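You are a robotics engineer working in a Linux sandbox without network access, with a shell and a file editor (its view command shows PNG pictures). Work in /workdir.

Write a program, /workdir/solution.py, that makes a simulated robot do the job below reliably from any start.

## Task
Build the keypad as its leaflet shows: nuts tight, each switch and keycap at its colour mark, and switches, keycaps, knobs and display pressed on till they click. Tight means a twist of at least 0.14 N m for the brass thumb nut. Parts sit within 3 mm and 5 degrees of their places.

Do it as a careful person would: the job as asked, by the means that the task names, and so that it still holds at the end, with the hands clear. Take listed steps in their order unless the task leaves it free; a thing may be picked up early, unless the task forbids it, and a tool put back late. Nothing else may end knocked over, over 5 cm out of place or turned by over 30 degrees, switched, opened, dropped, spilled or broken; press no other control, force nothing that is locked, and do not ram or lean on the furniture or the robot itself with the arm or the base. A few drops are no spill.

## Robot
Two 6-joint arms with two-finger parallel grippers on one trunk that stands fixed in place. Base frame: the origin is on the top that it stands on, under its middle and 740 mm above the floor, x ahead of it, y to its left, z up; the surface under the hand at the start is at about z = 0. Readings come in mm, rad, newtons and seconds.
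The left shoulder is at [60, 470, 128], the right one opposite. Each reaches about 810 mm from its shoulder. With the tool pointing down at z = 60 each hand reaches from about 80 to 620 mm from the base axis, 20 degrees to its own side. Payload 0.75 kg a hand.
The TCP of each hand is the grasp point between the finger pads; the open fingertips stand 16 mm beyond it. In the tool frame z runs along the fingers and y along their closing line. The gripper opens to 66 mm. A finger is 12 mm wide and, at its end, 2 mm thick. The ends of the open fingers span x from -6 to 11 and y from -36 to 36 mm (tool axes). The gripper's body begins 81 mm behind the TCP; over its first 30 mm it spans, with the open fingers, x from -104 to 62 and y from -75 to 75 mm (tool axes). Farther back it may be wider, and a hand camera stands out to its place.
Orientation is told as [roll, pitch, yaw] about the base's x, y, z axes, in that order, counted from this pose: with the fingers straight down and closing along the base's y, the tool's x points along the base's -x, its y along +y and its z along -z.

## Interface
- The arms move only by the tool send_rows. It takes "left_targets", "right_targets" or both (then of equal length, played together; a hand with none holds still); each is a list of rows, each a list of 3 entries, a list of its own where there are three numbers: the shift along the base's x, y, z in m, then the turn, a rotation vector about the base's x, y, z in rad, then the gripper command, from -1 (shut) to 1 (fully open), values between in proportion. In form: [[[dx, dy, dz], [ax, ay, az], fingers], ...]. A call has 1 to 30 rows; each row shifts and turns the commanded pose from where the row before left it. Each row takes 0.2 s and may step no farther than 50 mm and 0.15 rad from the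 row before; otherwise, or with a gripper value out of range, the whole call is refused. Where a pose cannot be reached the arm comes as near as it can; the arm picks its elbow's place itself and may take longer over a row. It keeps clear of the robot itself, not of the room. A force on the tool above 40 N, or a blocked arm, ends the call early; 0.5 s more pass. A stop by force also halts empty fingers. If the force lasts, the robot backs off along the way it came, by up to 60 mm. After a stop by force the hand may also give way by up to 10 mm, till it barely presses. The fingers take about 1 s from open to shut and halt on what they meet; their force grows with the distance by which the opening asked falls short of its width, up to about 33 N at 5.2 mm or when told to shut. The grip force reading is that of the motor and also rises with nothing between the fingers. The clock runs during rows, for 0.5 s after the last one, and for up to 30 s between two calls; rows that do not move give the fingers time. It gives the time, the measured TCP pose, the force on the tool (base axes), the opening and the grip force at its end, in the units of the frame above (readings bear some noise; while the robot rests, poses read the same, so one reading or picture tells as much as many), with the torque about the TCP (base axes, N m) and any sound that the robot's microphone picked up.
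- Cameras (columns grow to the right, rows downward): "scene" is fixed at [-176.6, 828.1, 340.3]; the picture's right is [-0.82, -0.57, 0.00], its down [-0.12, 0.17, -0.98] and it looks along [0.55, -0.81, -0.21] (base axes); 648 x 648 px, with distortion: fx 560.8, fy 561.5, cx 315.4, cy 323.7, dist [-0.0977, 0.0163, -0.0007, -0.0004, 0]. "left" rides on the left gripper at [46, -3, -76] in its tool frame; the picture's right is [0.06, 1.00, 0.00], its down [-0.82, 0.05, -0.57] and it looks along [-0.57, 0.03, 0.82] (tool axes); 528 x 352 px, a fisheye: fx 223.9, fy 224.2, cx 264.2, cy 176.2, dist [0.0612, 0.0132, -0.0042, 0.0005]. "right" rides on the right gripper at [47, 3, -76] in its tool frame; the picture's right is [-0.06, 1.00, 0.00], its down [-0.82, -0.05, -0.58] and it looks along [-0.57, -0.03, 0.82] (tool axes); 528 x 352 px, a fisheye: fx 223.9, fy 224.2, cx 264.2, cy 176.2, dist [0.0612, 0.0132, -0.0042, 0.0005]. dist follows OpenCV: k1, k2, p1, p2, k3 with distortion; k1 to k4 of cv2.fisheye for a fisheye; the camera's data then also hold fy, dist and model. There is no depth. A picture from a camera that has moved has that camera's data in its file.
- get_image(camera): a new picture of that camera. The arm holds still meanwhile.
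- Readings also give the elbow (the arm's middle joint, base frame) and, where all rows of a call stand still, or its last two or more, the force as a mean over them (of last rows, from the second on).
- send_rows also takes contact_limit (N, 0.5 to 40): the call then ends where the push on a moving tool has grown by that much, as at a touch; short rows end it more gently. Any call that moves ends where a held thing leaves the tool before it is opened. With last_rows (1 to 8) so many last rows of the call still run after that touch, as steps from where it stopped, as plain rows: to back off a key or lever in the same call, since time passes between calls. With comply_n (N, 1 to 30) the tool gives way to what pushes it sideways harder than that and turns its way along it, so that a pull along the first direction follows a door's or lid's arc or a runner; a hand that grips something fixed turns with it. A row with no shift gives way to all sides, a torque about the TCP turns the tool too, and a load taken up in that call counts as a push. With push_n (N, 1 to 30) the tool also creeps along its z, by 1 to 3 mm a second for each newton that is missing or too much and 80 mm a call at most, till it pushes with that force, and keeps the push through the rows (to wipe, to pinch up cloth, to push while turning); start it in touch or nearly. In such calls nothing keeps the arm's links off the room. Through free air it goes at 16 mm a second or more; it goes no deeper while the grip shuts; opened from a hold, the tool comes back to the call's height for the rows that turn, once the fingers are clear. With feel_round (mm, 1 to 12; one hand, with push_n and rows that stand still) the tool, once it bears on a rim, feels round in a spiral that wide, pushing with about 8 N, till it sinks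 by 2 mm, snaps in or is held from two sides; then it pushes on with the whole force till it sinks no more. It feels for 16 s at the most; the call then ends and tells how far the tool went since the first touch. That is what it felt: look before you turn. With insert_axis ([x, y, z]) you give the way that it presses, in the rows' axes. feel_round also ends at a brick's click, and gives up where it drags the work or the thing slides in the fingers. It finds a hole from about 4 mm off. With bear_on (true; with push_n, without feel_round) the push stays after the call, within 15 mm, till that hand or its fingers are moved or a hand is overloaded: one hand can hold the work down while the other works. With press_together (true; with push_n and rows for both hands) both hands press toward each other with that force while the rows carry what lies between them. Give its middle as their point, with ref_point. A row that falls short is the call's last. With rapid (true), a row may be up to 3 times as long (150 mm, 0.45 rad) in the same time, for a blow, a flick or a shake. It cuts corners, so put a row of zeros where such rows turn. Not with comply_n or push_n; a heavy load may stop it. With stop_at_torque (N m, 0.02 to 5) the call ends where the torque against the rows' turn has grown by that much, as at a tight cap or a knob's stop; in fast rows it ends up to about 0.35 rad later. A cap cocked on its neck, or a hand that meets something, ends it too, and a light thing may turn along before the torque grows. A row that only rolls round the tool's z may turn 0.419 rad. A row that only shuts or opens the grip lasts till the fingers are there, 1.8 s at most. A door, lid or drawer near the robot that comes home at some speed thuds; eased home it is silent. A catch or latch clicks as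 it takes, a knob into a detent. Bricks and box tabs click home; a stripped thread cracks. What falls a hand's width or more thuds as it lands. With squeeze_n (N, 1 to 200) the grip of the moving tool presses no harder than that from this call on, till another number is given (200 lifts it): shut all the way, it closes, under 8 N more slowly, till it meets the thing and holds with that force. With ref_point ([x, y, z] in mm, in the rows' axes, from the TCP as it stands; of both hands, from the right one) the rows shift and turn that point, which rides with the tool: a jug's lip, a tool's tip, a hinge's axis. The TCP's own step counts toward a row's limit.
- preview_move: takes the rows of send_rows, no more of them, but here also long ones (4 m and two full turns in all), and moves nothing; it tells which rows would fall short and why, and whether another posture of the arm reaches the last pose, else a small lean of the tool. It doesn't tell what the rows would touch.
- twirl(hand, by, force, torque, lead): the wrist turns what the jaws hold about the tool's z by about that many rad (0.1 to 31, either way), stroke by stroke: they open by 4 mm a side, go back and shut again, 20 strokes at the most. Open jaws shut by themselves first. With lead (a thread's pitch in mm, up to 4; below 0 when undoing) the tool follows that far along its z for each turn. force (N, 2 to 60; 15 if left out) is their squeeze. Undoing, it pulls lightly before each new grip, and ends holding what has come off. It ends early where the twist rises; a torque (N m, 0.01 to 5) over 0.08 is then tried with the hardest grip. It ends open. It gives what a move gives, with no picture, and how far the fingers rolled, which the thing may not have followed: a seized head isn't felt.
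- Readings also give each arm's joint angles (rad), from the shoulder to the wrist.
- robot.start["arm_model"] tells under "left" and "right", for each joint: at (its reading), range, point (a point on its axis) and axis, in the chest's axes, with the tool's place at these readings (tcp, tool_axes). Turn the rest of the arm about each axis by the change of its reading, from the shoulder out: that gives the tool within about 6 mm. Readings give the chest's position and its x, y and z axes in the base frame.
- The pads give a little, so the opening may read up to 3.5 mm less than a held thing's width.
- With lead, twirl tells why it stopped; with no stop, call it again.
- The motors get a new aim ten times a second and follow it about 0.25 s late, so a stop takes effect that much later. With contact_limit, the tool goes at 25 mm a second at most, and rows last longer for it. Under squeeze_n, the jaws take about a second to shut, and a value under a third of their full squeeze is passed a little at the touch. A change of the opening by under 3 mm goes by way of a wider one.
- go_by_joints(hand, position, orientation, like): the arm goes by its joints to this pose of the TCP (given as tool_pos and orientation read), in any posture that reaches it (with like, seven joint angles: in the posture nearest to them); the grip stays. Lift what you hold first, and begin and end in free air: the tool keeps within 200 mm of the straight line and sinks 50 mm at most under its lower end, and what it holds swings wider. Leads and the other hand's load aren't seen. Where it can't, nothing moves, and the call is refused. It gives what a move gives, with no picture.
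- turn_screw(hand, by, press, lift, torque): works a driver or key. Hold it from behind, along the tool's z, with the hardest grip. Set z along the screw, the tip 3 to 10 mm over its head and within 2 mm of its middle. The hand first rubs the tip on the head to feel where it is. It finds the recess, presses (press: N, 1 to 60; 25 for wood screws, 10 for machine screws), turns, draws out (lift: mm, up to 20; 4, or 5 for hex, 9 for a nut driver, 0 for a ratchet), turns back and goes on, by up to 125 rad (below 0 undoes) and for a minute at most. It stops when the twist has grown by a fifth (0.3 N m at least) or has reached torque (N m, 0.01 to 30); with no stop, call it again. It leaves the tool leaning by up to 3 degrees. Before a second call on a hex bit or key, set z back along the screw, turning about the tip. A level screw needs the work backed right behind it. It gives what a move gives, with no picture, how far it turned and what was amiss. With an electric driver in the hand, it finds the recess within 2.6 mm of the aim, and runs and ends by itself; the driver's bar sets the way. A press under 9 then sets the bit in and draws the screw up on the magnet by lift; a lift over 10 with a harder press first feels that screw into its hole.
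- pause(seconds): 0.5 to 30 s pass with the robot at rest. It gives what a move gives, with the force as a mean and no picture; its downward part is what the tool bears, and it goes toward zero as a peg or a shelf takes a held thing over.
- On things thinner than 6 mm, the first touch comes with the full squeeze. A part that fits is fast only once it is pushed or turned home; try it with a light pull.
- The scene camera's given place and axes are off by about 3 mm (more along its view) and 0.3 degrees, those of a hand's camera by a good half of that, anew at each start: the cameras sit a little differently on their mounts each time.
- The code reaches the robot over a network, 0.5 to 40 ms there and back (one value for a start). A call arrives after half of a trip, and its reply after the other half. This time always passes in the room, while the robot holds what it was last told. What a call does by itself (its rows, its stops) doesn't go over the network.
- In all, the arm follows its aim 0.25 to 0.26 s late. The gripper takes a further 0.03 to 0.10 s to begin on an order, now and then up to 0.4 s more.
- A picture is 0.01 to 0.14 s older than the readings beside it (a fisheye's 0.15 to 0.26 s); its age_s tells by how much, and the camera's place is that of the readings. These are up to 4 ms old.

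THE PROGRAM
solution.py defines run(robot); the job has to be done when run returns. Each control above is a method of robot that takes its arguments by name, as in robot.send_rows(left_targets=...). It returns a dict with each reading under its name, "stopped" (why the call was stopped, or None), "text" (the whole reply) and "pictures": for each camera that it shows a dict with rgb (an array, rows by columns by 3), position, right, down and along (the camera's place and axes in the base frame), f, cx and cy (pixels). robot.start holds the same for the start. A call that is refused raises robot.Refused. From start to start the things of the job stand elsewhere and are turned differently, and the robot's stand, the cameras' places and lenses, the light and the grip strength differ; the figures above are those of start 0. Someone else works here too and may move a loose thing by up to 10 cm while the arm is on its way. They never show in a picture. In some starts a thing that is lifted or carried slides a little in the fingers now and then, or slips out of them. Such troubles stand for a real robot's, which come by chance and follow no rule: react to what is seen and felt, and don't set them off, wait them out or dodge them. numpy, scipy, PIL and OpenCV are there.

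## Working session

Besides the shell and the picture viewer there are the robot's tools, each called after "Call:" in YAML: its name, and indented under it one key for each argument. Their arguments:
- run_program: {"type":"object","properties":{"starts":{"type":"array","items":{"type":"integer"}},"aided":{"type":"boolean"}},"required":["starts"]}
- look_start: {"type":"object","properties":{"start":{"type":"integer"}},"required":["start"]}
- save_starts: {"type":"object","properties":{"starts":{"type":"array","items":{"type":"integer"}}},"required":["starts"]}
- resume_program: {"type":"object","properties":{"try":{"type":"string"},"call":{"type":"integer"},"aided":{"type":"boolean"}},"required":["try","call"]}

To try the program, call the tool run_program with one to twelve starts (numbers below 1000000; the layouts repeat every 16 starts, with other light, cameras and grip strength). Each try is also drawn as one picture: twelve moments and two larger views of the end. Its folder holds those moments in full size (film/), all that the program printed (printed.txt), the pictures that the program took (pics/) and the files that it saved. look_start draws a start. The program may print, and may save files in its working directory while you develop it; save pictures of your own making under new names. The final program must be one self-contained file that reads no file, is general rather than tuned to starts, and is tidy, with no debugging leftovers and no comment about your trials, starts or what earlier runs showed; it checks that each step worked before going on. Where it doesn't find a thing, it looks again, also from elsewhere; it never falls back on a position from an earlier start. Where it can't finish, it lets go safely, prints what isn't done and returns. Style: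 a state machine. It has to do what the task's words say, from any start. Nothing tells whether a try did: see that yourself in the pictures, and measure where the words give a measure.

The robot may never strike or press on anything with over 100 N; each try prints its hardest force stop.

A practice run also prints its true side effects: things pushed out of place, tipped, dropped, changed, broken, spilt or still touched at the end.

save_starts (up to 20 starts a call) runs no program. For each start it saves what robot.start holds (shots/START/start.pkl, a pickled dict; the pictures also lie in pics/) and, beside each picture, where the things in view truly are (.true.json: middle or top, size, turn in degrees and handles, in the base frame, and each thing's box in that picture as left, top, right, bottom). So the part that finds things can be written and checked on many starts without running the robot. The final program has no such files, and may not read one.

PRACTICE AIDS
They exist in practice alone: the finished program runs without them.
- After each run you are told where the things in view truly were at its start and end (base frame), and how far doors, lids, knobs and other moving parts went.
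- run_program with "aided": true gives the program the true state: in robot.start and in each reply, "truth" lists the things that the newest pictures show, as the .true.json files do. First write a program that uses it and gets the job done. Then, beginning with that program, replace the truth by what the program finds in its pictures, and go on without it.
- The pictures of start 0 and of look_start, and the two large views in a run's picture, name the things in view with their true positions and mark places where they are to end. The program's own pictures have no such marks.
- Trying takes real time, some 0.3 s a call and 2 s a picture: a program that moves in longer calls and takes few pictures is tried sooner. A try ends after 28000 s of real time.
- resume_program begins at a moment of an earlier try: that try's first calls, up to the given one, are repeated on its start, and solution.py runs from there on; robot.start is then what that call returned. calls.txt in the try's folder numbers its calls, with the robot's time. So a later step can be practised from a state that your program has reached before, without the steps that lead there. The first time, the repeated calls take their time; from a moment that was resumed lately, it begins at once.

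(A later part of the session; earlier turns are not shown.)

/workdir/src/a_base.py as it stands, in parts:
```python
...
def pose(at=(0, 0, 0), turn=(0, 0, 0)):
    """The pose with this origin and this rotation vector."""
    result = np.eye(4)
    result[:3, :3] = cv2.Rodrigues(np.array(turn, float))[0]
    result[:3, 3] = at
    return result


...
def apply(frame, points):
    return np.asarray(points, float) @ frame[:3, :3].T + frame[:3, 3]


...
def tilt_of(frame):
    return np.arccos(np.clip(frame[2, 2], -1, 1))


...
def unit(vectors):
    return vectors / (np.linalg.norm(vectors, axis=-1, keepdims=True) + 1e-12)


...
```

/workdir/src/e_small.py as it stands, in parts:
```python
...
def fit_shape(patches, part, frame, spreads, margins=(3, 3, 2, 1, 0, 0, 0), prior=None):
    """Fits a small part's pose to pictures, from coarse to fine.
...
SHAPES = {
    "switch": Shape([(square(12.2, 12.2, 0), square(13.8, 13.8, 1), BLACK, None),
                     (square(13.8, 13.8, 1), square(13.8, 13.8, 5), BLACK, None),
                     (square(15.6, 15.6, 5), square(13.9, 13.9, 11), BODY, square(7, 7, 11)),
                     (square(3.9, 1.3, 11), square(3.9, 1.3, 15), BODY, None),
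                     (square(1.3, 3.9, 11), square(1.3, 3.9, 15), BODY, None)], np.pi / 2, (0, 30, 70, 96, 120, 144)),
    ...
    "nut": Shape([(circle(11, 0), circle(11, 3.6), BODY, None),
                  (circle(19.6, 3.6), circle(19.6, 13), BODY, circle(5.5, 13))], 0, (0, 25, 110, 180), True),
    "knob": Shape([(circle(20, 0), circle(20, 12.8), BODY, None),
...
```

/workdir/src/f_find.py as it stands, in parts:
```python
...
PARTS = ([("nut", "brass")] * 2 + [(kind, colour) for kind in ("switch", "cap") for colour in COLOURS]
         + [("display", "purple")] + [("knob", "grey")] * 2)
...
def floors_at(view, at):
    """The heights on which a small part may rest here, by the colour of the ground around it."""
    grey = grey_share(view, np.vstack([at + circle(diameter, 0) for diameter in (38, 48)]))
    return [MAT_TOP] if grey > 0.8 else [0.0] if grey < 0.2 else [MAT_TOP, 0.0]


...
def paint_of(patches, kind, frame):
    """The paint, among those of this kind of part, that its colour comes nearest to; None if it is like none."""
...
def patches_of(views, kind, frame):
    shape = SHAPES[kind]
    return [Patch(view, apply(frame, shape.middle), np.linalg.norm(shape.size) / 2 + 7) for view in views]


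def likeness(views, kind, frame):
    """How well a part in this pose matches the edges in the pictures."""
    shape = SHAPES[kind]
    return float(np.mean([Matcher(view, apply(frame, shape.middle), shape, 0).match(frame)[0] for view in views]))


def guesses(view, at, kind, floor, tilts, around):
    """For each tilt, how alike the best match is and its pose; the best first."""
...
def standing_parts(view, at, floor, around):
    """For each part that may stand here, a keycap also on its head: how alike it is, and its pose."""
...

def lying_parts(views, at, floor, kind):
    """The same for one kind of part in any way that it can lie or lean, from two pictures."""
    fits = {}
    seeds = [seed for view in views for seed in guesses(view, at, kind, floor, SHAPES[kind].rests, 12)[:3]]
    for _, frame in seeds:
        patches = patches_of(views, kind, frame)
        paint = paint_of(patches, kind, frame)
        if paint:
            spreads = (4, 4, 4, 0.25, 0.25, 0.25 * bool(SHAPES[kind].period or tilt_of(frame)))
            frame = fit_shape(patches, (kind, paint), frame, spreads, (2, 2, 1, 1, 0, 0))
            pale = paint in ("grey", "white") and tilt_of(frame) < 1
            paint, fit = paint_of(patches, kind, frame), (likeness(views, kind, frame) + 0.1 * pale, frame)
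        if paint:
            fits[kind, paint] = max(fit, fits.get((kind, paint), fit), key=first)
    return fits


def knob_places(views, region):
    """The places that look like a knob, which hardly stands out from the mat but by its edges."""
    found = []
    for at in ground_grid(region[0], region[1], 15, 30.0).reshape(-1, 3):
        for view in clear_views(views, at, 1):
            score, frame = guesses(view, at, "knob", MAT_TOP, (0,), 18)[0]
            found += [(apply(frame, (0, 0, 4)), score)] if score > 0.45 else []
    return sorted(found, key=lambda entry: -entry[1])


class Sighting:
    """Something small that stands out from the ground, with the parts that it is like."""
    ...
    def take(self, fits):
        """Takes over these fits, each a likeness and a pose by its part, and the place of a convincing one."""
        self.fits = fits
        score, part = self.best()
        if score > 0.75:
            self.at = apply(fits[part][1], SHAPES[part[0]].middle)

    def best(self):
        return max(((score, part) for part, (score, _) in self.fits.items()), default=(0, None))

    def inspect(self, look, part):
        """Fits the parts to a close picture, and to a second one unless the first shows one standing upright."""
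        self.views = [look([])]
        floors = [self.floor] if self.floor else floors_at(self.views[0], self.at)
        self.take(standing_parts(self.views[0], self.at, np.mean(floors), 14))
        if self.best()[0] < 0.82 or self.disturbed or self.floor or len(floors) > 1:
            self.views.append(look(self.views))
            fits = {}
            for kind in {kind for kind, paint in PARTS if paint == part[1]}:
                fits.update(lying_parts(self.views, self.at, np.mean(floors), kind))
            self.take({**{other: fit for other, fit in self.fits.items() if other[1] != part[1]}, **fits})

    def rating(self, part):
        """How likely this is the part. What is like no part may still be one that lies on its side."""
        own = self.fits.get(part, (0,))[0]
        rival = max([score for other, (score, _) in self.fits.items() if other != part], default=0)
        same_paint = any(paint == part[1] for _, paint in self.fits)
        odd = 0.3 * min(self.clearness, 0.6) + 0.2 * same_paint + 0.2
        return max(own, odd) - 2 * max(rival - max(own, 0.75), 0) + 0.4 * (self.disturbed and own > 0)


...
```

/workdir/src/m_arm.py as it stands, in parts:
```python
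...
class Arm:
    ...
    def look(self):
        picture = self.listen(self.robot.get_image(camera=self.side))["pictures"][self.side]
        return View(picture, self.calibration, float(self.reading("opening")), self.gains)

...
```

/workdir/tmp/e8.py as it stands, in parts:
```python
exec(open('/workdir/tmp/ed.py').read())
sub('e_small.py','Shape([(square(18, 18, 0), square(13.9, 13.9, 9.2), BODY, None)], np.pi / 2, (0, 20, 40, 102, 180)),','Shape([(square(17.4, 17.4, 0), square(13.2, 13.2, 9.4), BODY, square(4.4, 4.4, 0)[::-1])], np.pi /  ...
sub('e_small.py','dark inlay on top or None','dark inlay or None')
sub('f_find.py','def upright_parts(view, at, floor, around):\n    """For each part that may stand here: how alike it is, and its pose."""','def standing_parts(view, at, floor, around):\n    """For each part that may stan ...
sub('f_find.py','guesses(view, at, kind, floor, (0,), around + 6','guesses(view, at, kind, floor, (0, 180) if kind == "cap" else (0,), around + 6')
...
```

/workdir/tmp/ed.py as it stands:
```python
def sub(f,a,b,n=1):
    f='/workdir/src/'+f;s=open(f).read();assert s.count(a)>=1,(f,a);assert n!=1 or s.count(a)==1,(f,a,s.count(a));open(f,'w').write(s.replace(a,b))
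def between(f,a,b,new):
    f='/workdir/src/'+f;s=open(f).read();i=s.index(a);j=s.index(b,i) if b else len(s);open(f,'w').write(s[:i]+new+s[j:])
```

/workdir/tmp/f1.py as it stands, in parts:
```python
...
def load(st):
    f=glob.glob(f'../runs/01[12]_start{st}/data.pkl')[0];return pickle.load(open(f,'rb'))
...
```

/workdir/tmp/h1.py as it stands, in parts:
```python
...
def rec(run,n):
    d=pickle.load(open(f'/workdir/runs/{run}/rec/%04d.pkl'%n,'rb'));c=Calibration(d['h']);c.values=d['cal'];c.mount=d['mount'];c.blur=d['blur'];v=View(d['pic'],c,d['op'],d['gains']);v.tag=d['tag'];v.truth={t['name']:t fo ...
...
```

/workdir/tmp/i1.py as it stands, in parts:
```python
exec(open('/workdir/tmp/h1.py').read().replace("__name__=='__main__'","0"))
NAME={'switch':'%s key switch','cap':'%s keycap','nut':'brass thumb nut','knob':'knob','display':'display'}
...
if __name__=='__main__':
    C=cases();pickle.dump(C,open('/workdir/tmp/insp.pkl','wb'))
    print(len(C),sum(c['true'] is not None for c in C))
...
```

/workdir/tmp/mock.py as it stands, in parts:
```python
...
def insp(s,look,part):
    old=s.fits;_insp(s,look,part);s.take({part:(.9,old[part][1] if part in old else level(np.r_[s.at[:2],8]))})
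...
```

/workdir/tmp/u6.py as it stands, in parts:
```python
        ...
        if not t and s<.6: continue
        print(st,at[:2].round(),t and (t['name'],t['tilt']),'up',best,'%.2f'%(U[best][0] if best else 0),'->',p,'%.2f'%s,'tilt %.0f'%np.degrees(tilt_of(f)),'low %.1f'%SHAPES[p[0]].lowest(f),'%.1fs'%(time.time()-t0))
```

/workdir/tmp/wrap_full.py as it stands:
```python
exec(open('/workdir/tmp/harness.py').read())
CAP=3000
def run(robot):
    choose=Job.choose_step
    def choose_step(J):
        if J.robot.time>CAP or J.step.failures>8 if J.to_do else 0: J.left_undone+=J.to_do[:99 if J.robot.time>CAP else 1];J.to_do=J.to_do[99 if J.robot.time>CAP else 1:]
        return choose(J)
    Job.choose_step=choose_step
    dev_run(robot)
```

```bash
cd /workdir; rm -rf tmp/src_ctx12; cp -r src tmp/src_ctx12; cat > tmp/e9.py <<'E'
exec(open('/workdir/tmp/ed.py').read())
sub('e_small.py','(0, 25, 110, 180), True)','(0, 25, 90, 115, 180), True)')
between('f_find.py','def lying_parts','def knob_places','''def lying_parts(views, at, floor, kind):
    """The same for one kind of part in any way that it can lie or lean, from two pictures."""
    shape, fits = SHAPES[kind], {}

    def fitted(frame, margins):
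        patches = patches_of(views, kind, frame)
        paint = paint_of(patches, kind, frame)
        if paint:
            spreads = (4, 4, 4, 0.25, 0.25, 0.25 * bool(shape.period or tilt_of(frame)))
            frame = fit_shape(patches, (kind, paint), frame, spreads, margins)
            pale = paint in ("grey", "white") and tilt_of(frame) < 1
            paint, fit = paint_of(patches, kind, frame), (likeness(views, kind, frame) + 0.1 * pale, frame)
        if paint:
            fits[kind, paint] = max(fit, fits.get((kind, paint), fit), key=first)

    for view, other in (views, views[::-1]):
        for _, frame in guesses(view, at, kind, floor, shape.rests, 18)[:3]:
            sight = unit(apply(frame, shape.middle) - view.camera[:3, 3])
            along_sight = [pose(sight * depth) @ frame for depth in np.arange(-12, 6.1, 1.5)]
            fitted(max(along_sight, key=lambda entry: likeness([other], kind, entry)), (2, 2, 1, 1, 0, 0))
    for _, frame in list(fits.values()):
        fitted(frame, (1, 1, 0, 0))
    return fits


''')
between('f_find.py','    def inspect','    def rating','''    def inspect(self, look, part):
        """Fits the parts to a close picture, and to a second one unless the first plainly shows one that stands upright."""
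        self.views = [look([])]
        floors = [self.floor] if self.floor else floors_at(self.views[0], self.at)
        self.take(standing_parts(self.views[0], self.at, np.mean(floors), 14))
        score, seen = self.best()
        plain = score > (0.86 if seen == part else 0.97) and tilt_of(self.fits[seen][1]) < 1
        if not plain or self.disturbed or self.floor or len(floors) > 1:
            self.views.append(look(self.views))
            kinds = {kind for kind, paint in PARTS if paint == part[1] or self.fits.get((kind, paint), (0,))[0] > 0.7}
            self.take({found: fit for kind in kinds for found, fit in lying_parts(self.views, self.at, np.mean(floors), kind).items()})

''')
E
python3 tmp/e9.py; cat > tmp/i2.py <<'E'
exec(open('/workdir/tmp/i1.py').read().replace("__name__=='__main__'","0"))
C=[c for c in pickle.load(open('/workdir/tmp/insp.pkl','rb')) if len(c['ns'])==2 and (c['true'] is not None or c['own']>0.7)]
sel=[c for c in C if c['own']<0.86]+[c for c in C if c['own']>=0.86][::int(sys.argv[2])]
sel=sel[int(sys.argv[1])::2]
for c in sel:
    V=[rec(c['run'],n) for n in c['ns']];t=time.time()
    onk=c['at'][2]>24
    s=Sighting(c['at'].copy(),.5,{},True,24 if onk else None);it=iter(V);s.inspect(lambda e:next(it),c['part'])
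    f=s.fits.get(c['part'],(0,np.eye(4)));mid=apply(f[1],SHAPES[c['part'][0]].middle)
    print(c['run'][2:],c['part'],c['ns'][0],'old %.2f new %.2f'%(c['own'],f[0]),'best',s.best()[1] if s.best()[1]!=c['part'] else '','tilt %.0f'%np.degrees(tilt_of(f[1])),'' if c['true'] is None else (mid-c['true']).round(),'%.1fs'%(time.time()-t),flush=True)
E
(python3 tmp/i2.py 0 5 > tmp/o0.txt 2>&1 & python3 tmp/i2.py 1 5 > tmp/o1.txt 2>&1; wait); cat tmp/o0.txt tmp/o1.txt | cut -c1-130
```

```text
Traceback (most recent call last):
  File "/workdir/tmp/i2.py", line 1, in <module>
    exec(open('/workdir/tmp/i1.py').read().replace("__name__=='__main__'","0"))
    ~~~~^^^^^^^^^^^^^^^^^^^^^^^^^^^^^^^^^^^^^^^^^^^^^^^^^^^^^^^^^^^^^^^^^^^^^^^
  File "<string>", line 1, in <module>
  File "<string>", line 8, in <module>
FileNotFoundError: [Errno 2] No such file or directory: '/workdir/runs/029_start5/log.txt'
Traceback (most recent call last):
  File "/workdir/tmp/i2.py", line 1, in <module>
    exec(open('/workdir/tmp/i1.py').read().replace("__name__=='__main__'","0"))
    ~~~~^^^^^^^^^^^^^^^^^^^^^^^^^^^^^^^^^^^^^^^^^^^^^^^^^^^^^^^^^^^^^^^^^^^^^^^
  File "<string>", line 1, in <module>
  File "<string>", line 8, in <module>
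FileNotFoundError: [Errno 2] No such file or directory: '/workdir/runs/029_start5/log.txt'
```

```bash
cd /workdir; cp tmp/wrap_full.py solution.py; wc -l src/*; cat tmp/i2.py; echo ------; cat tmp/i1.py | head -40; echo -----; cat tmp/h1.py
```

```text
   166 src/a_base.py
   166 src/b_view.py
    92 src/c_align.py
   228 src/d_boards.py
   209 src/e_small.py
   270 src/f_find.py
   304 src/m_arm.py
    80 src/n_survey.py
   167 src/o_plan.py
   773 src/p_job.py
  2455 total
exec(open('/workdir/tmp/i1.py').read().replace("__name__=='__main__'","0"))
C=[c for c in pickle.load(open('/workdir/tmp/insp.pkl','rb')) if len(c['ns'])==2 and (c['true'] is not None or c['own']>0.7)]
sel=[c for c in C if c['own']<0.86]+[c for c in C if c['own']>=0.86][::int(sys.argv[2])]
sel=sel[int(sys.argv[1])::2]
for c in sel:
    V=[rec(c['run'],n) for n in c['ns']];t=time.time()
    onk=c['at'][2]>24
    s=Sighting(c['at'].copy(),.5,{},True,24 if onk else None);it=iter(V);s.inspect(lambda e:next(it),c['part'])
    f=s.fits.get(c['part'],(0,np.eye(4)));mid=apply(f[1],SHAPES[c['part'][0]].middle)
    print(c['run'][2:],c['part'],c['ns'][0],'old %.2f new %.2f'%(c['own'],f[0]),'best',s.best()[1] if s.best()[1]!=c['part'] else '','tilt %.0f'%np.degrees(tilt_of(f[1])),'' if c['true'] is None else (mid-c['true']).round(),'%.1fs'%(time.time()-t),flush=True)
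------
exec(open('/workdir/tmp/h1.py').read().replace("__name__=='__main__'","0"))
NAME={'switch':'%s key switch','cap':'%s keycap','nut':'brass thumb nut','knob':'knob','display':'display'}
def cases():
    out=[]
    for f in sorted(glob.glob('/workdir/runs/0[23][0-9]_start*/log.txt')):
        run=f.split('/')[3]
        if run<'028': continue
        for m in re.finditer(r"inspect \('(\w+)', '(\w+)'\) \[(.*?)\] \[([\d, ]+)\] (\{.*?\})",open(f).read()):
            ns=[int(x) for x in m[4].split(',')];at=np.array([float(x) for x in m[3].split()])
            d=pickle.load(open(f'/workdir/runs/{run}/rec/%04d.pkl'%ns[-1],'rb'))
            key=NAME[m[1]].replace('%s',m[2])
            T=[np.array(t['centre'],float) for t in d['truth'] or [] if key in t['name']]
            T=[t for t in T if np.hypot(*(t-at)[:2])<32]
            sc=eval(m[5]);own=sc.get(m[1][:3]+m[2][:3],0)
            out.append(dict(run=run,part=(m[1],m[2]),ns=ns,at=at,true=T[0] if T else None,own=own,best=max(sc.values(),default=0)))
    return out
if __name__=='__main__':
    C=cases();pickle.dump(C,open('/workdir/tmp/insp.pkl','wb'))
    print(len(C),sum(c['true'] is not None for c in C))
    for c in C:
        if c['true'] is not None and (c['own']<0.8 or c['own']<c['best']): print(c['run'][2:],c['part'],c['ns'],c['at'],c['true'].round(),c['own'],c['best'])
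    print('false',sorted([(c['own'],c['run'][2:],c['part'],c['ns'][0]) for c in C if c['true'] is None and c['own']==c['best']])[-8:])
-----
exec(open('/workdir/tmp/dev.py').read())
import re
ims=[]
def rec(run,n):
    d=pickle.load(open(f'/workdir/runs/{run}/rec/%04d.pkl'%n,'rb'));c=Calibration(d['h']);c.values=d['cal'];c.mount=d['mount'];c.blur=d['blur'];v=View(d['pic'],c,d['op'],d['gains']);v.tag=d['tag'];v.truth={t['name']:t for t in d['truth'] or []};v.n=n;return v
if __name__=='__main__':
  for s in sys.argv[2:]:
    run='029_start'+s;L=open(f'/workdir/runs/{run}/log.txt').read()
    for m in re.finditer(r'hold #(\d+) loose \[(.*?)\] (\S+) taken \[(.*?)\] (\S+) at \[(.*?)\]',L):
        v=rec(run,int(m[1]))
        if not re.search(sys.argv[1],v.tag): continue
        ims.append(label(crop(v.in_tool(),(2.5,0,15),30,3),f'{s} {v.n} {m[5]} {m[6]}'))
  show(ims[:32],8)
```

```bash
cd /workdir; cat src/a_base.py src/m_arm.py
```

```text
"""Builds the keypad: boards onto the case, nuts, switches, keycaps, display and knobs.

Lengths are in mm, angles in rad, poses are 4 x 4 matrices. A part's own frame has its origin in
the middle of its underside, x along the key row (red to yellow) and y toward the orange rim.
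"""
from collections import namedtuple
from copy import copy
from itertools import product, takewhile

import cv2
import numpy as np
from scipy.spatial.transform import Rotation
from scipy.special import ndtri
from scipy.stats import theilslopes

cv2.setNumThreads(1)


# ---------------------------------------------------------------- poses

def pose(at=(0, 0, 0), turn=(0, 0, 0)):
    """The pose with this origin and this rotation vector."""
    result = np.eye(4)
    result[:3, :3] = cv2.Rodrigues(np.array(turn, float))[0]
    result[:3, 3] = at
    return result


def level(at, yaw=0.0):
    return pose(at, (0, 0, yaw))


def hand_down(at, yaw=0.0):
    """The tool pose with the fingers straight down."""
    return level(at, yaw) @ np.diag([-1.0, 1.0, -1.0, 1.0])


def inverse(frame):
    return np.linalg.inv(frame)


def apply(frame, points):
    return np.asarray(points, float) @ frame[:3, :3].T + frame[:3, 3]


def turn_of(frame):
    return Rotation.from_matrix(frame[:3, :3]).as_rotvec()


def yaw_of(frame):
    return np.arctan2(frame[1, 0], frame[0, 0])


def tilt_of(frame):
    return np.arccos(np.clip(frame[2, 2], -1, 1))


def wrap(angle, period=2 * np.pi):
    return (angle + period / 2) % period - period / 2


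def nudged(frame, step):
    """The frame shifted by step[:3] and turned about its own origin by step[3:], in outer axes."""
    result = pose(turn=step[3:]) @ frame
    result[:3, 3] = frame[:3, 3] + step[:3]
    return result


def step_to(start, goal):
    """The step that nudges start into goal."""
    return np.r_[goal[:3, 3] - start[:3, 3], turn_of(goal @ inverse(start))]


def unit(vectors):
    return vectors / (np.linalg.norm(vectors, axis=-1, keepdims=True) + 1e-12)


def first(entry):
    return entry[0]


def jacobian(function, values, steps):
    """The function's value and its slopes by finite differences."""
    here = function(values)
    columns = [(function(values + step * axis) - here) / step for step, axis in zip(steps, np.eye(len(values)))]
    return here, np.array(columns).T


def robust_step(slopes, errors, scale, offsets, spreads, trust=1):
    """A Gauss-Newton step under a Cauchy loss, with a Gaussian prior that pulls the offsets to zero."""
    weighted = slopes.T * trust / (scale ** 2 + errors ** 2)
    prior = 1 / np.asarray(spreads, float) ** 2
    return -np.linalg.solve(weighted @ slopes + np.diag(prior), weighted @ errors + prior * offsets)


# ---------------------------------------------------------------- arm geometry

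SHOULDERS = {"left": np.array([60.0, 470.0, 128.0]), "right": np.array([60.0, -470.0, 128.0])}
FEET = [((0, 0), 65), ((60, -470), 100), ((60, 470), 100)]      # of the robot's pole and arms, as middle and radius
LINKS = [((0, 0, 0), 2), ((0, 0, 0), 1), ((59.55, 0, 300), 1), ((0, 0, 300), 2), ((0, 0, 0), 1), ((0, 0, 0), 2)]
WRIST_TO_TCP = 199.8
MOUNTS = {"left": pose((46.5, -2.8, -76.48), np.radians([-28.10, -26.45, 83.61])),
          "right": pose((46.42, 2.8, -76.28), np.radians([-26.89, -28.56, 90.22]))}


def beside_feet(points):
    """How far points lie from the robot's feet, seen from above."""
    return np.min([np.linalg.norm(points[..., :2] - middle, axis=-1) - radius for middle, radius in FEET], axis=0)


def chain(side, joints):
    """The tool's pose, and the axis and place of each joint."""
    frame, axes, places = pose(SHOULDERS[side]), [], []
    for angle, (offset, axis) in zip(joints, LINKS):
        frame = frame @ pose(offset, angle * np.eye(3)[axis])
        axes.append(frame[:3, axis])
        places.append(frame[:3, 3])
    return frame @ pose((0, 0, WRIST_TO_TCP)), np.array(axes), np.array(places)


def joints_for(side, tool):
    """The joint angles of a tool pose with the elbow up, or None out of reach."""
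    wrist = tool[:3, 3] - WRIST_TO_TCP * tool[:3, 2] - SHOULDERS[side]
    upper, lower, crook = np.hypot(59.55, 300), 300.0, np.arctan2(59.55, 300)
    span = np.linalg.norm(wrist)
    if not 60 < span < upper + lower:
        return None
    bend = np.arccos((span ** 2 - upper ** 2 - lower ** 2) / (2 * upper * lower))
    lean = np.arccos(wrist[2] / span) - np.arctan2(lower * np.sin(bend), upper + lower * np.cos(bend))
    swing = np.arctan2(wrist[1], wrist[0])
    rest = (inverse(level((0, 0, 0), swing) @ pose(turn=(0, lean + bend, 0))) @ tool)[:3, :3]
    return np.array([swing, lean - crook, bend + crook, np.arctan2(rest[1, 2], rest[0, 2]),
                     np.arccos(np.clip(rest[2, 2], -1, 1)), np.arctan2(rest[2, 1], -rest[2, 0])])


class Calibration:
    """How an arm's true pose differs from its readings, where its camera truly sits and how it blurs."""

    # Joint offsets, sag of shoulder and elbow, lean and height of the stand.
    SPREADS = np.array([0.02, 0.02, 0.02, 0.05, 0.05, 0.05, 0.008, 0.008, 0.004, 0.004, 1.0])

    def __init__(self, side):
        self.side = side
        self.values = np.zeros(len(self.SPREADS))
        self.mount, self.blur = MOUNTS[side], 1.0

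    def true_pose(self, joints, values=None):
        values = self.values if values is None else values
        forearm = np.sin(joints[1] + joints[2])
        sag = [0, values[6] * (np.sin(joints[1] + 0.2) + 0.6 * forearm - 1), values[7] * (forearm - 0.8), 0, 0, 0]
        shoulder = SHOULDERS[self.side]
        stand = pose(shoulder + (0, 0, values[10]), (values[8], values[9], 0)) @ pose(-shoulder)
        return stand @ chain(self.side, joints + values[:6] + sag)[0]

    def to_true(self, read):
        return self.true_pose(joints_for(self.side, read))

    def to_read(self, true):
        """The pose that the readings show when the tool is truly here, or None out of reach."""
        read = true
        for _ in range(6):
            joints = joints_for(self.side, read)
            if joints is None:
                return None
            read = read @ inverse(self.true_pose(joints)) @ true
        return read


# ---------------------------------------------------------------- moving an arm

FULL_OPENING = 66.0
TRAVEL_HEIGHT = 90.0
LONGEST_SPAN = 598.0        # from shoulder to wrist
STIFFNESS = np.array([400.0, 400.0, 180.0, 60.0, 60.0, 10.0])     # of the joints, in N m for each rad
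LIGHT_PUSH = 9.5            # in N, for a part that has not yet found its hole
UP = np.array([0, 0, 1.0])
GRIPPER_BODY = np.array([(x, sign * y, -81) for x, y in ((-104, 25), (-25, 75), (25, 75), (62, 25)) for sign in (1, -1)])
SIDE_WALL, LEAFLETS = 615.0, 575.0      # the y and the x that the hand's body has to stay within


class Trouble(Exception):
    """A step did not work out."""


def raised(frame, by):
    return pose(by * UP) @ frame


def reach_of(side, points):
    """How far points lie from a shoulder, seen from above."""
    return np.linalg.norm(np.asarray(points)[..., :2] - SHOULDERS[side][:2], axis=-1)


def outward_at(side, frame):
    return unit(np.r_[frame[:2, 3] - SHOULDERS[side][:2], 0])


def span_of(side, tool):
    return np.linalg.norm(apply(tool, (0, 0, -WRIST_TO_TCP)) - SHOULDERS[side])


def eased(side, tool, longest=LONGEST_SPAN):
    """The pose, leant outward about the TCP as far as it takes to come within the arm's reach."""
    for _ in range(160):
        if span_of(side, tool) <= longest:
            break
        tool = nudged(tool, np.r_[0, 0, 0, 0.005 * np.cross(outward_at(side, tool), UP)])
    return tool


def line(start, goal, pace):
    """Poses along the straight way from start to goal, pace mm apart at most."""
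    step = step_to(start, goal)
    count = int(np.ceil(max(np.linalg.norm(step[:3]) / pace, np.linalg.norm(step[3:]) / 0.1, 1)))
    return [nudged(start, step * k / count) for k in range(1, count + 1)]


def grip_pose(at, yaw=0.0, lean=0.0):
    """The tool pose that has the middle of the fingertips at this point, leaning about their closing line."""
    return hand_down(at, yaw) @ pose(turn=(0, lean, 0)) @ pose((-FINGER_MIDDLE, 0, -FINGERTIP))


def shortfall(room):
    """The cost of too little room: 0 from a room of 1 up, 1 where there is none."""
    return float(np.sum(np.maximum(1 - np.asarray(room), 0) ** 2))


def strain(side, tool):
    """How near a tool pose comes to the arm's limits and to the room: 0 when easy, above 1 when not to be used."""
    joints = joints_for(side, tool)
    if joints is None:
        return 100.0
    body = apply(tool, GRIPPER_BODY)
    elbow = abs(SHOULDERS[side][1] + 300 * np.sin(joints[1]) * np.sin(joints[0]))
    return shortfall([(LONGEST_SPAN - span_of(side, tool)) / 45, (3.0 - joints[2]) / 0.3, (1.7 - abs(joints[3])) / 0.5,
                      (2.15 - joints[4]) / 0.2, (joints[4] - 0.15) / 0.2, (2.9 - abs(joints[5])) / 0.5,
                      (SIDE_WALL - 15 - elbow) / 40, (SIDE_WALL - np.abs(body[:, 1]).max()) / 30,
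                      (body[:, 2].min() - 28) / 15, beside_feet(body).min() / 25, (LEAFLETS - body[:, 0].max()) / 50])


def sweep(side, start, goal, pace):
    """Poses between two poses, along which all joints turn evenly."""
    ends = [joints_for(side, eased(side, frame)) for frame in (start, goal)]
    if any(joints is None for joints in ends):
        raise Trouble(f"the {side} arm does not reach there")

    def poses(count):
        return [chain(side, joints)[0] for joints in np.linspace(*ends, count + 1)]

    coarse = poses(8)
    steps = np.linalg.norm(np.reshape([step_to(a, b) for a, b in zip(coarse, coarse[1:])], (8, 2, 3)), axis=2)
    return poses(int(np.ceil(8 * np.max(steps / (pace, 0.135)) + 1e-6)))[1:]


def way_out(side, frame):
    """Two poses that lead from near the robot's feet to where the hand can turn freely."""
    drawn_out = pose(outward_at(side, frame) * max(260 - reach_of(side, frame[:3, 3]), 0)) @ frame
    swing = pose(SHOULDERS[side], (0, 0, 0.05 * np.sign(SHOULDERS[side][1]))) @ pose(-SHOULDERS[side])
    swung = drawn_out
    while np.linalg.norm(swung[:2, 3]) < 200:
        swung = swing @ swung
    return [drawn_out, swung]


class Arm:
    """One arm with its camera. Goals are true poses; the calibration turns them into commands."""

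    def __init__(self, robot, side):
        self.robot, self.side = robot, side
        self.calibration = Calibration(side)
        self.gains = (1, 1, 1)
        self.reply = robot.start
        self.aim = self.read_pose()     # the commanded pose
        self.sure_of_aim = False
        self.lag = np.zeros(6)          # how far the joints stay behind their aim at the end of a descent
        self.gap = FULL_OPENING
        self.snaps = self.pops = 0      # how often a part has been heard to snap in, and to pop out again

    def reading(self, name):
        return np.array(self.reply[f"{self.side}_{name}"])

    def read_pose(self):
        frame = hand_down(self.reading("tool_pos"))
        frame[:3, :3] = Rotation.from_euler("xyz", self.reading("orientation")).as_matrix() @ frame[:3, :3]
        return frame

    def true_pose(self):
        return self.calibration.to_true(self.read_pose())

    def to_read(self, goal):
        for longest in (604, 598, 590, 580):
            read = self.calibration.to_read(eased(self.side, goal, longest))
            if read is not None:
                return eased(self.side, read)
        raise Trouble(f"the {self.side} arm does not reach there")

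    def listen(self, reply):
        heard = "".join(row for row in reply["text"].splitlines() if row.startswith("heard"))
        self.snaps, self.pops = self.snaps + heard.count("snap"), self.pops + heard.count("pop")
        return reply

    def clicks(self):
        """How many parts have snapped in and have stayed so."""
        return self.snaps - self.pops

    def look(self):
        picture = self.listen(self.robot.get_image(camera=self.side))["pictures"][self.side]
        return View(picture, self.calibration, float(self.reading("opening")), self.gains)

    def rows(self, aims):
        fingers = float(np.clip(2 * self.gap / FULL_OPENING - 1, -1, 1))
        steps = [step_to(a, b) for a, b in zip([self.aim] + aims, aims)]
        return {f"{self.side}_targets": [[(step[:3] / 1000).tolist(), step[3:].tolist(), fingers] for step in steps]}

    def follow(self, aims, **options):
        """Sends one row for each commanded pose. Returns why the arm stopped early, if it did."""
        for begin in range(0, len(aims), 30):
            batch = [eased(self.side, aim) for aim in aims[begin:begin + 30]]
            self.reply = self.listen(self.robot.send_rows(**self.rows(batch), **options))
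            stopped = self.reply["stopped"] or ("out of reach" if "out of reach" in self.reply["text"] else None)
            if stopped:
                self.aim, self.sure_of_aim = self.read_pose(), False
                return stopped
            self.aim = batch[-1]
        return None

    def take_command(self):
        """Makes the commanded pose a known one again; the hand has to be in free air."""
        aim = eased(self.side, raised(self.read_pose(), 10))
        orientation = Rotation.from_matrix((aim @ hand_down((0, 0, 0)))[:3, :3]).as_euler("xyz")
        self.reply = self.listen(self.robot.go_by_joints(
            hand=self.side, position=aim[:3, 3].tolist(), orientation=orientation.tolist(),
            like=self.reading("joint angles").tolist()))
        self.aim, self.sure_of_aim = aim, True

    def move(self, aims):
        stopped = self.follow(aims)
        if stopped:
            raise Trouble(f"the {self.side} arm was stopped on its way: {stopped}")

    def shift(self, step, pace=20.0, rest=0, **options):
        """Shifts (and turns) the commanded pose in a straight line."""
        aims = line(self.aim, nudged(self.aim, np.r_[step, np.zeros(6 - len(step))]), pace)
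        return self.follow(aims + aims[-1:] * rest, **options)

    def rise(self, by, pace=15.0):
        """Lifts the hand into free air."""
        self.shift(by * UP, pace, rest=2)
        if not self.sure_of_aim:
            self.take_command()

    def way_to(self, aim, over, pace):
        """Commanded poses that lead up to the height over, across, and down to the aim."""
        start, end = (eased(self.side, raised(frame, max(over - frame[2, 3], 0))) for frame in (self.aim, aim))
        stops = [start, end]
        if np.linalg.norm(step_to(start, end) / (90, 90, 500, 0.4, 0.4, 0.4)) > 1:
            stops[1:1] = way_out(self.side, start) + way_out(self.side, end)[::-1]
        aims = line(self.aim, start, 25) if start[2, 3] > self.aim[2, 3] + 1 else []
        for before, after in zip(stops, stops[1:]):
            aims += [] if np.allclose(before, after) else sweep(self.side, before, after, pace)
        return aims + (line(end, aim, 25) if end[2, 3] > aim[2, 3] + 1 else [aim])

    def can_go(self, goal):
        """Whether the way to this pose keeps clear of the robot itself."""
        aims = self.way_to(self.to_read(goal), TRAVEL_HEIGHT, 40.0)
        if beside_feet(np.array(aims)[:, :3, 3]).min() > 150:
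            return True
        rows = self.rows(aims[::-(1 + len(aims) // 30)][::-1])
        return "every row is in reach" in self.robot.preview_move(**rows)["text"]

    def go(self, goal, over=TRAVEL_HEIGHT, pace=40.0):
        """Comes to rest at about this pose, crossing at the height over or higher."""
        aims = self.way_to(self.to_read(goal), over, pace)
        self.move(aims + aims[-1:] * 3)

    def land(self, goal, tolerance=0.5, over=0.0, pace=40.0, attempts=4):
        """Comes down onto this pose, and again until it is within tolerance. Returns the step that is left.

        Coming from a leaning, turned pose above, all joints take up their friction the same way each time."""
        read = self.to_read(goal)
        for attempt in range(attempts):
            aim = nudged(read, self.lag)
            above = nudged(aim, np.r_[32 * UP, 0.05 * outward_at(self.side, read) + 0.03 * UP])
            way = self.way_to(above, over, pace) if over and not attempt else line(self.aim, above, 20)
            self.move(way + [above] * 2 + line(above, raised(aim, 11), 7) + line(raised(aim, 11), aim, 3) + [aim] * 2)
            miss = step_to(self.read_pose(), read)
            self.lag = self.lag + miss * (0.6 if attempt else 1)
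            if attempts > 1: log('    land',attempt,(miss*[1,1,1,57,57,57]).round(1))  #dbg
            if np.linalg.norm(miss * (1, 1, 0.25, 30, 30, 60)) < tolerance * (1 + attempt / 4):
                break
        return miss

    def arrive(self, goal, over=TRAVEL_HEIGHT, pace=40.0):
        """Comes down onto a pose in free air at a new place, and learns the joints' lag there."""
        self.lag = np.zeros(6)
        self.land(goal, over=over, pace=pace, attempts=1)

    def sink_to(self, height, beyond=3.0):
        """Lowers the tool to this true height, aiming at most beyond mm deeper. Returns how far above it stays."""
        left = self.true_pose()[2, 3] - height
        room = left + beyond
        while left > 0.5 and room > 0.3:
            step = min(max(left - 0.7, 0.8), room)
            self.move(line(self.aim, raised(self.aim, -step), 3.0) + [raised(self.aim, -step)])
            room, left = room - step, self.true_pose()[2, 3] - height
        return left

    def set_gap(self, gap, squeeze=200):
        self.gap = min(gap, FULL_OPENING)
        self.follow([self.aim] * 2, squeeze_n=squeeze)

    def holds(self, width):
        return self.gap == 0 and max(width - 4, 2) < self.reading("opening") < width + 2

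    def roll(self, by, step=0.41, **options):
        """Turns the tool about its own axis. Returns why it stopped early, if it did."""
        count = int(np.ceil(abs(by) / step))
        aims = [self.aim @ level((0, 0, 0), by * k / count) for k in range(1, count + 1)]
        return self.follow(aims + aims[-1:] * 2, **options)

    def roll_to(self, angle, step=0.41, **options):
        return self.roll(angle - joints_for(self.side, self.aim)[5], step, **options)

    def push(self):
        return float(self.reading("contact_force")[2])

    def twist(self):
        return float(self.reading("torque")[2])

    def feel_down(self, depth, ease=1.0):
        """Lowers the tool until it bears on something, by this depth at most. Returns whether it does.

        ease is the share of the push that it then takes back."""
        free, top = self.push(), self.read_pose()[2, 3]
        lead = self.aim[2, 3] - top
        while top - self.read_pose()[2, 3] < depth:
            self.move([raised(self.aim, -2.5)] * 3)
            lost = lead - (self.aim[2, 3] - self.read_pose()[2, 3])
            if self.push() - free > 3 and lost > 1 or lost > 8:
                log('    felt after %.1f lost %.1f push %.1f'%(top-self.read_pose()[2,3],lost,self.push()-free))  #dbg
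                self.move([raised(self.aim, ease * lost)] * 2)
                return True
        return False

    def press(self, force, depth, clicks, lightly=0.0):
        """Bears straight down until the clicks come to this count, up to this force and depth, and eases off again.

        Over the first mm of the way, as many as lightly tells, it gives only a light push."""
        start, free, top = self.aim, self.push(), self.read_pose()[2, 3]
        joints = joints_for(self.side, start)
        tool, axes, places = chain(self.side, joints)
        # Under a load the soft joints would also push sideways, unless the aim gives way with them.
        bent = joints - np.cross(axes, tool[:3, 3] - places)[:, 2] / 1000 / STIFFNESS
        give = step_to(start, chain(self.side, bent)[0]) * (1, 1, 0, 1, 1, 1)
        load = 0.0
        seen = []  #dbg
        for sunk in np.arange(2.5, depth + 1.5 * force, 2.5):
            if self.follow([nudged(raised(start, -sunk), 0.45 * max(load - 6, 0) * give)] * 3):
                return
            load, down = self.push() - free, top - self.read_pose()[2, 3]
            seen.append('%.1f/%.0f'%(down,load))  #dbg
            if self.clicks() >= clicks or load > (force if down > lightly else LIGHT_PUSH) or down > depth:
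                break
        log('    press lightly %.1f'%lightly,*seen)  #dbg
        self.move(line(self.aim, raised(start, -down), 8.0))

    def feel_round(self, force):
        """Seeks the hole under the part in the hand and pushes the part into it."""
        self.follow([self.aim] * 30, push_n=force, feel_round=3)
        self.aim, self.sure_of_aim = self.read_pose(), False
```

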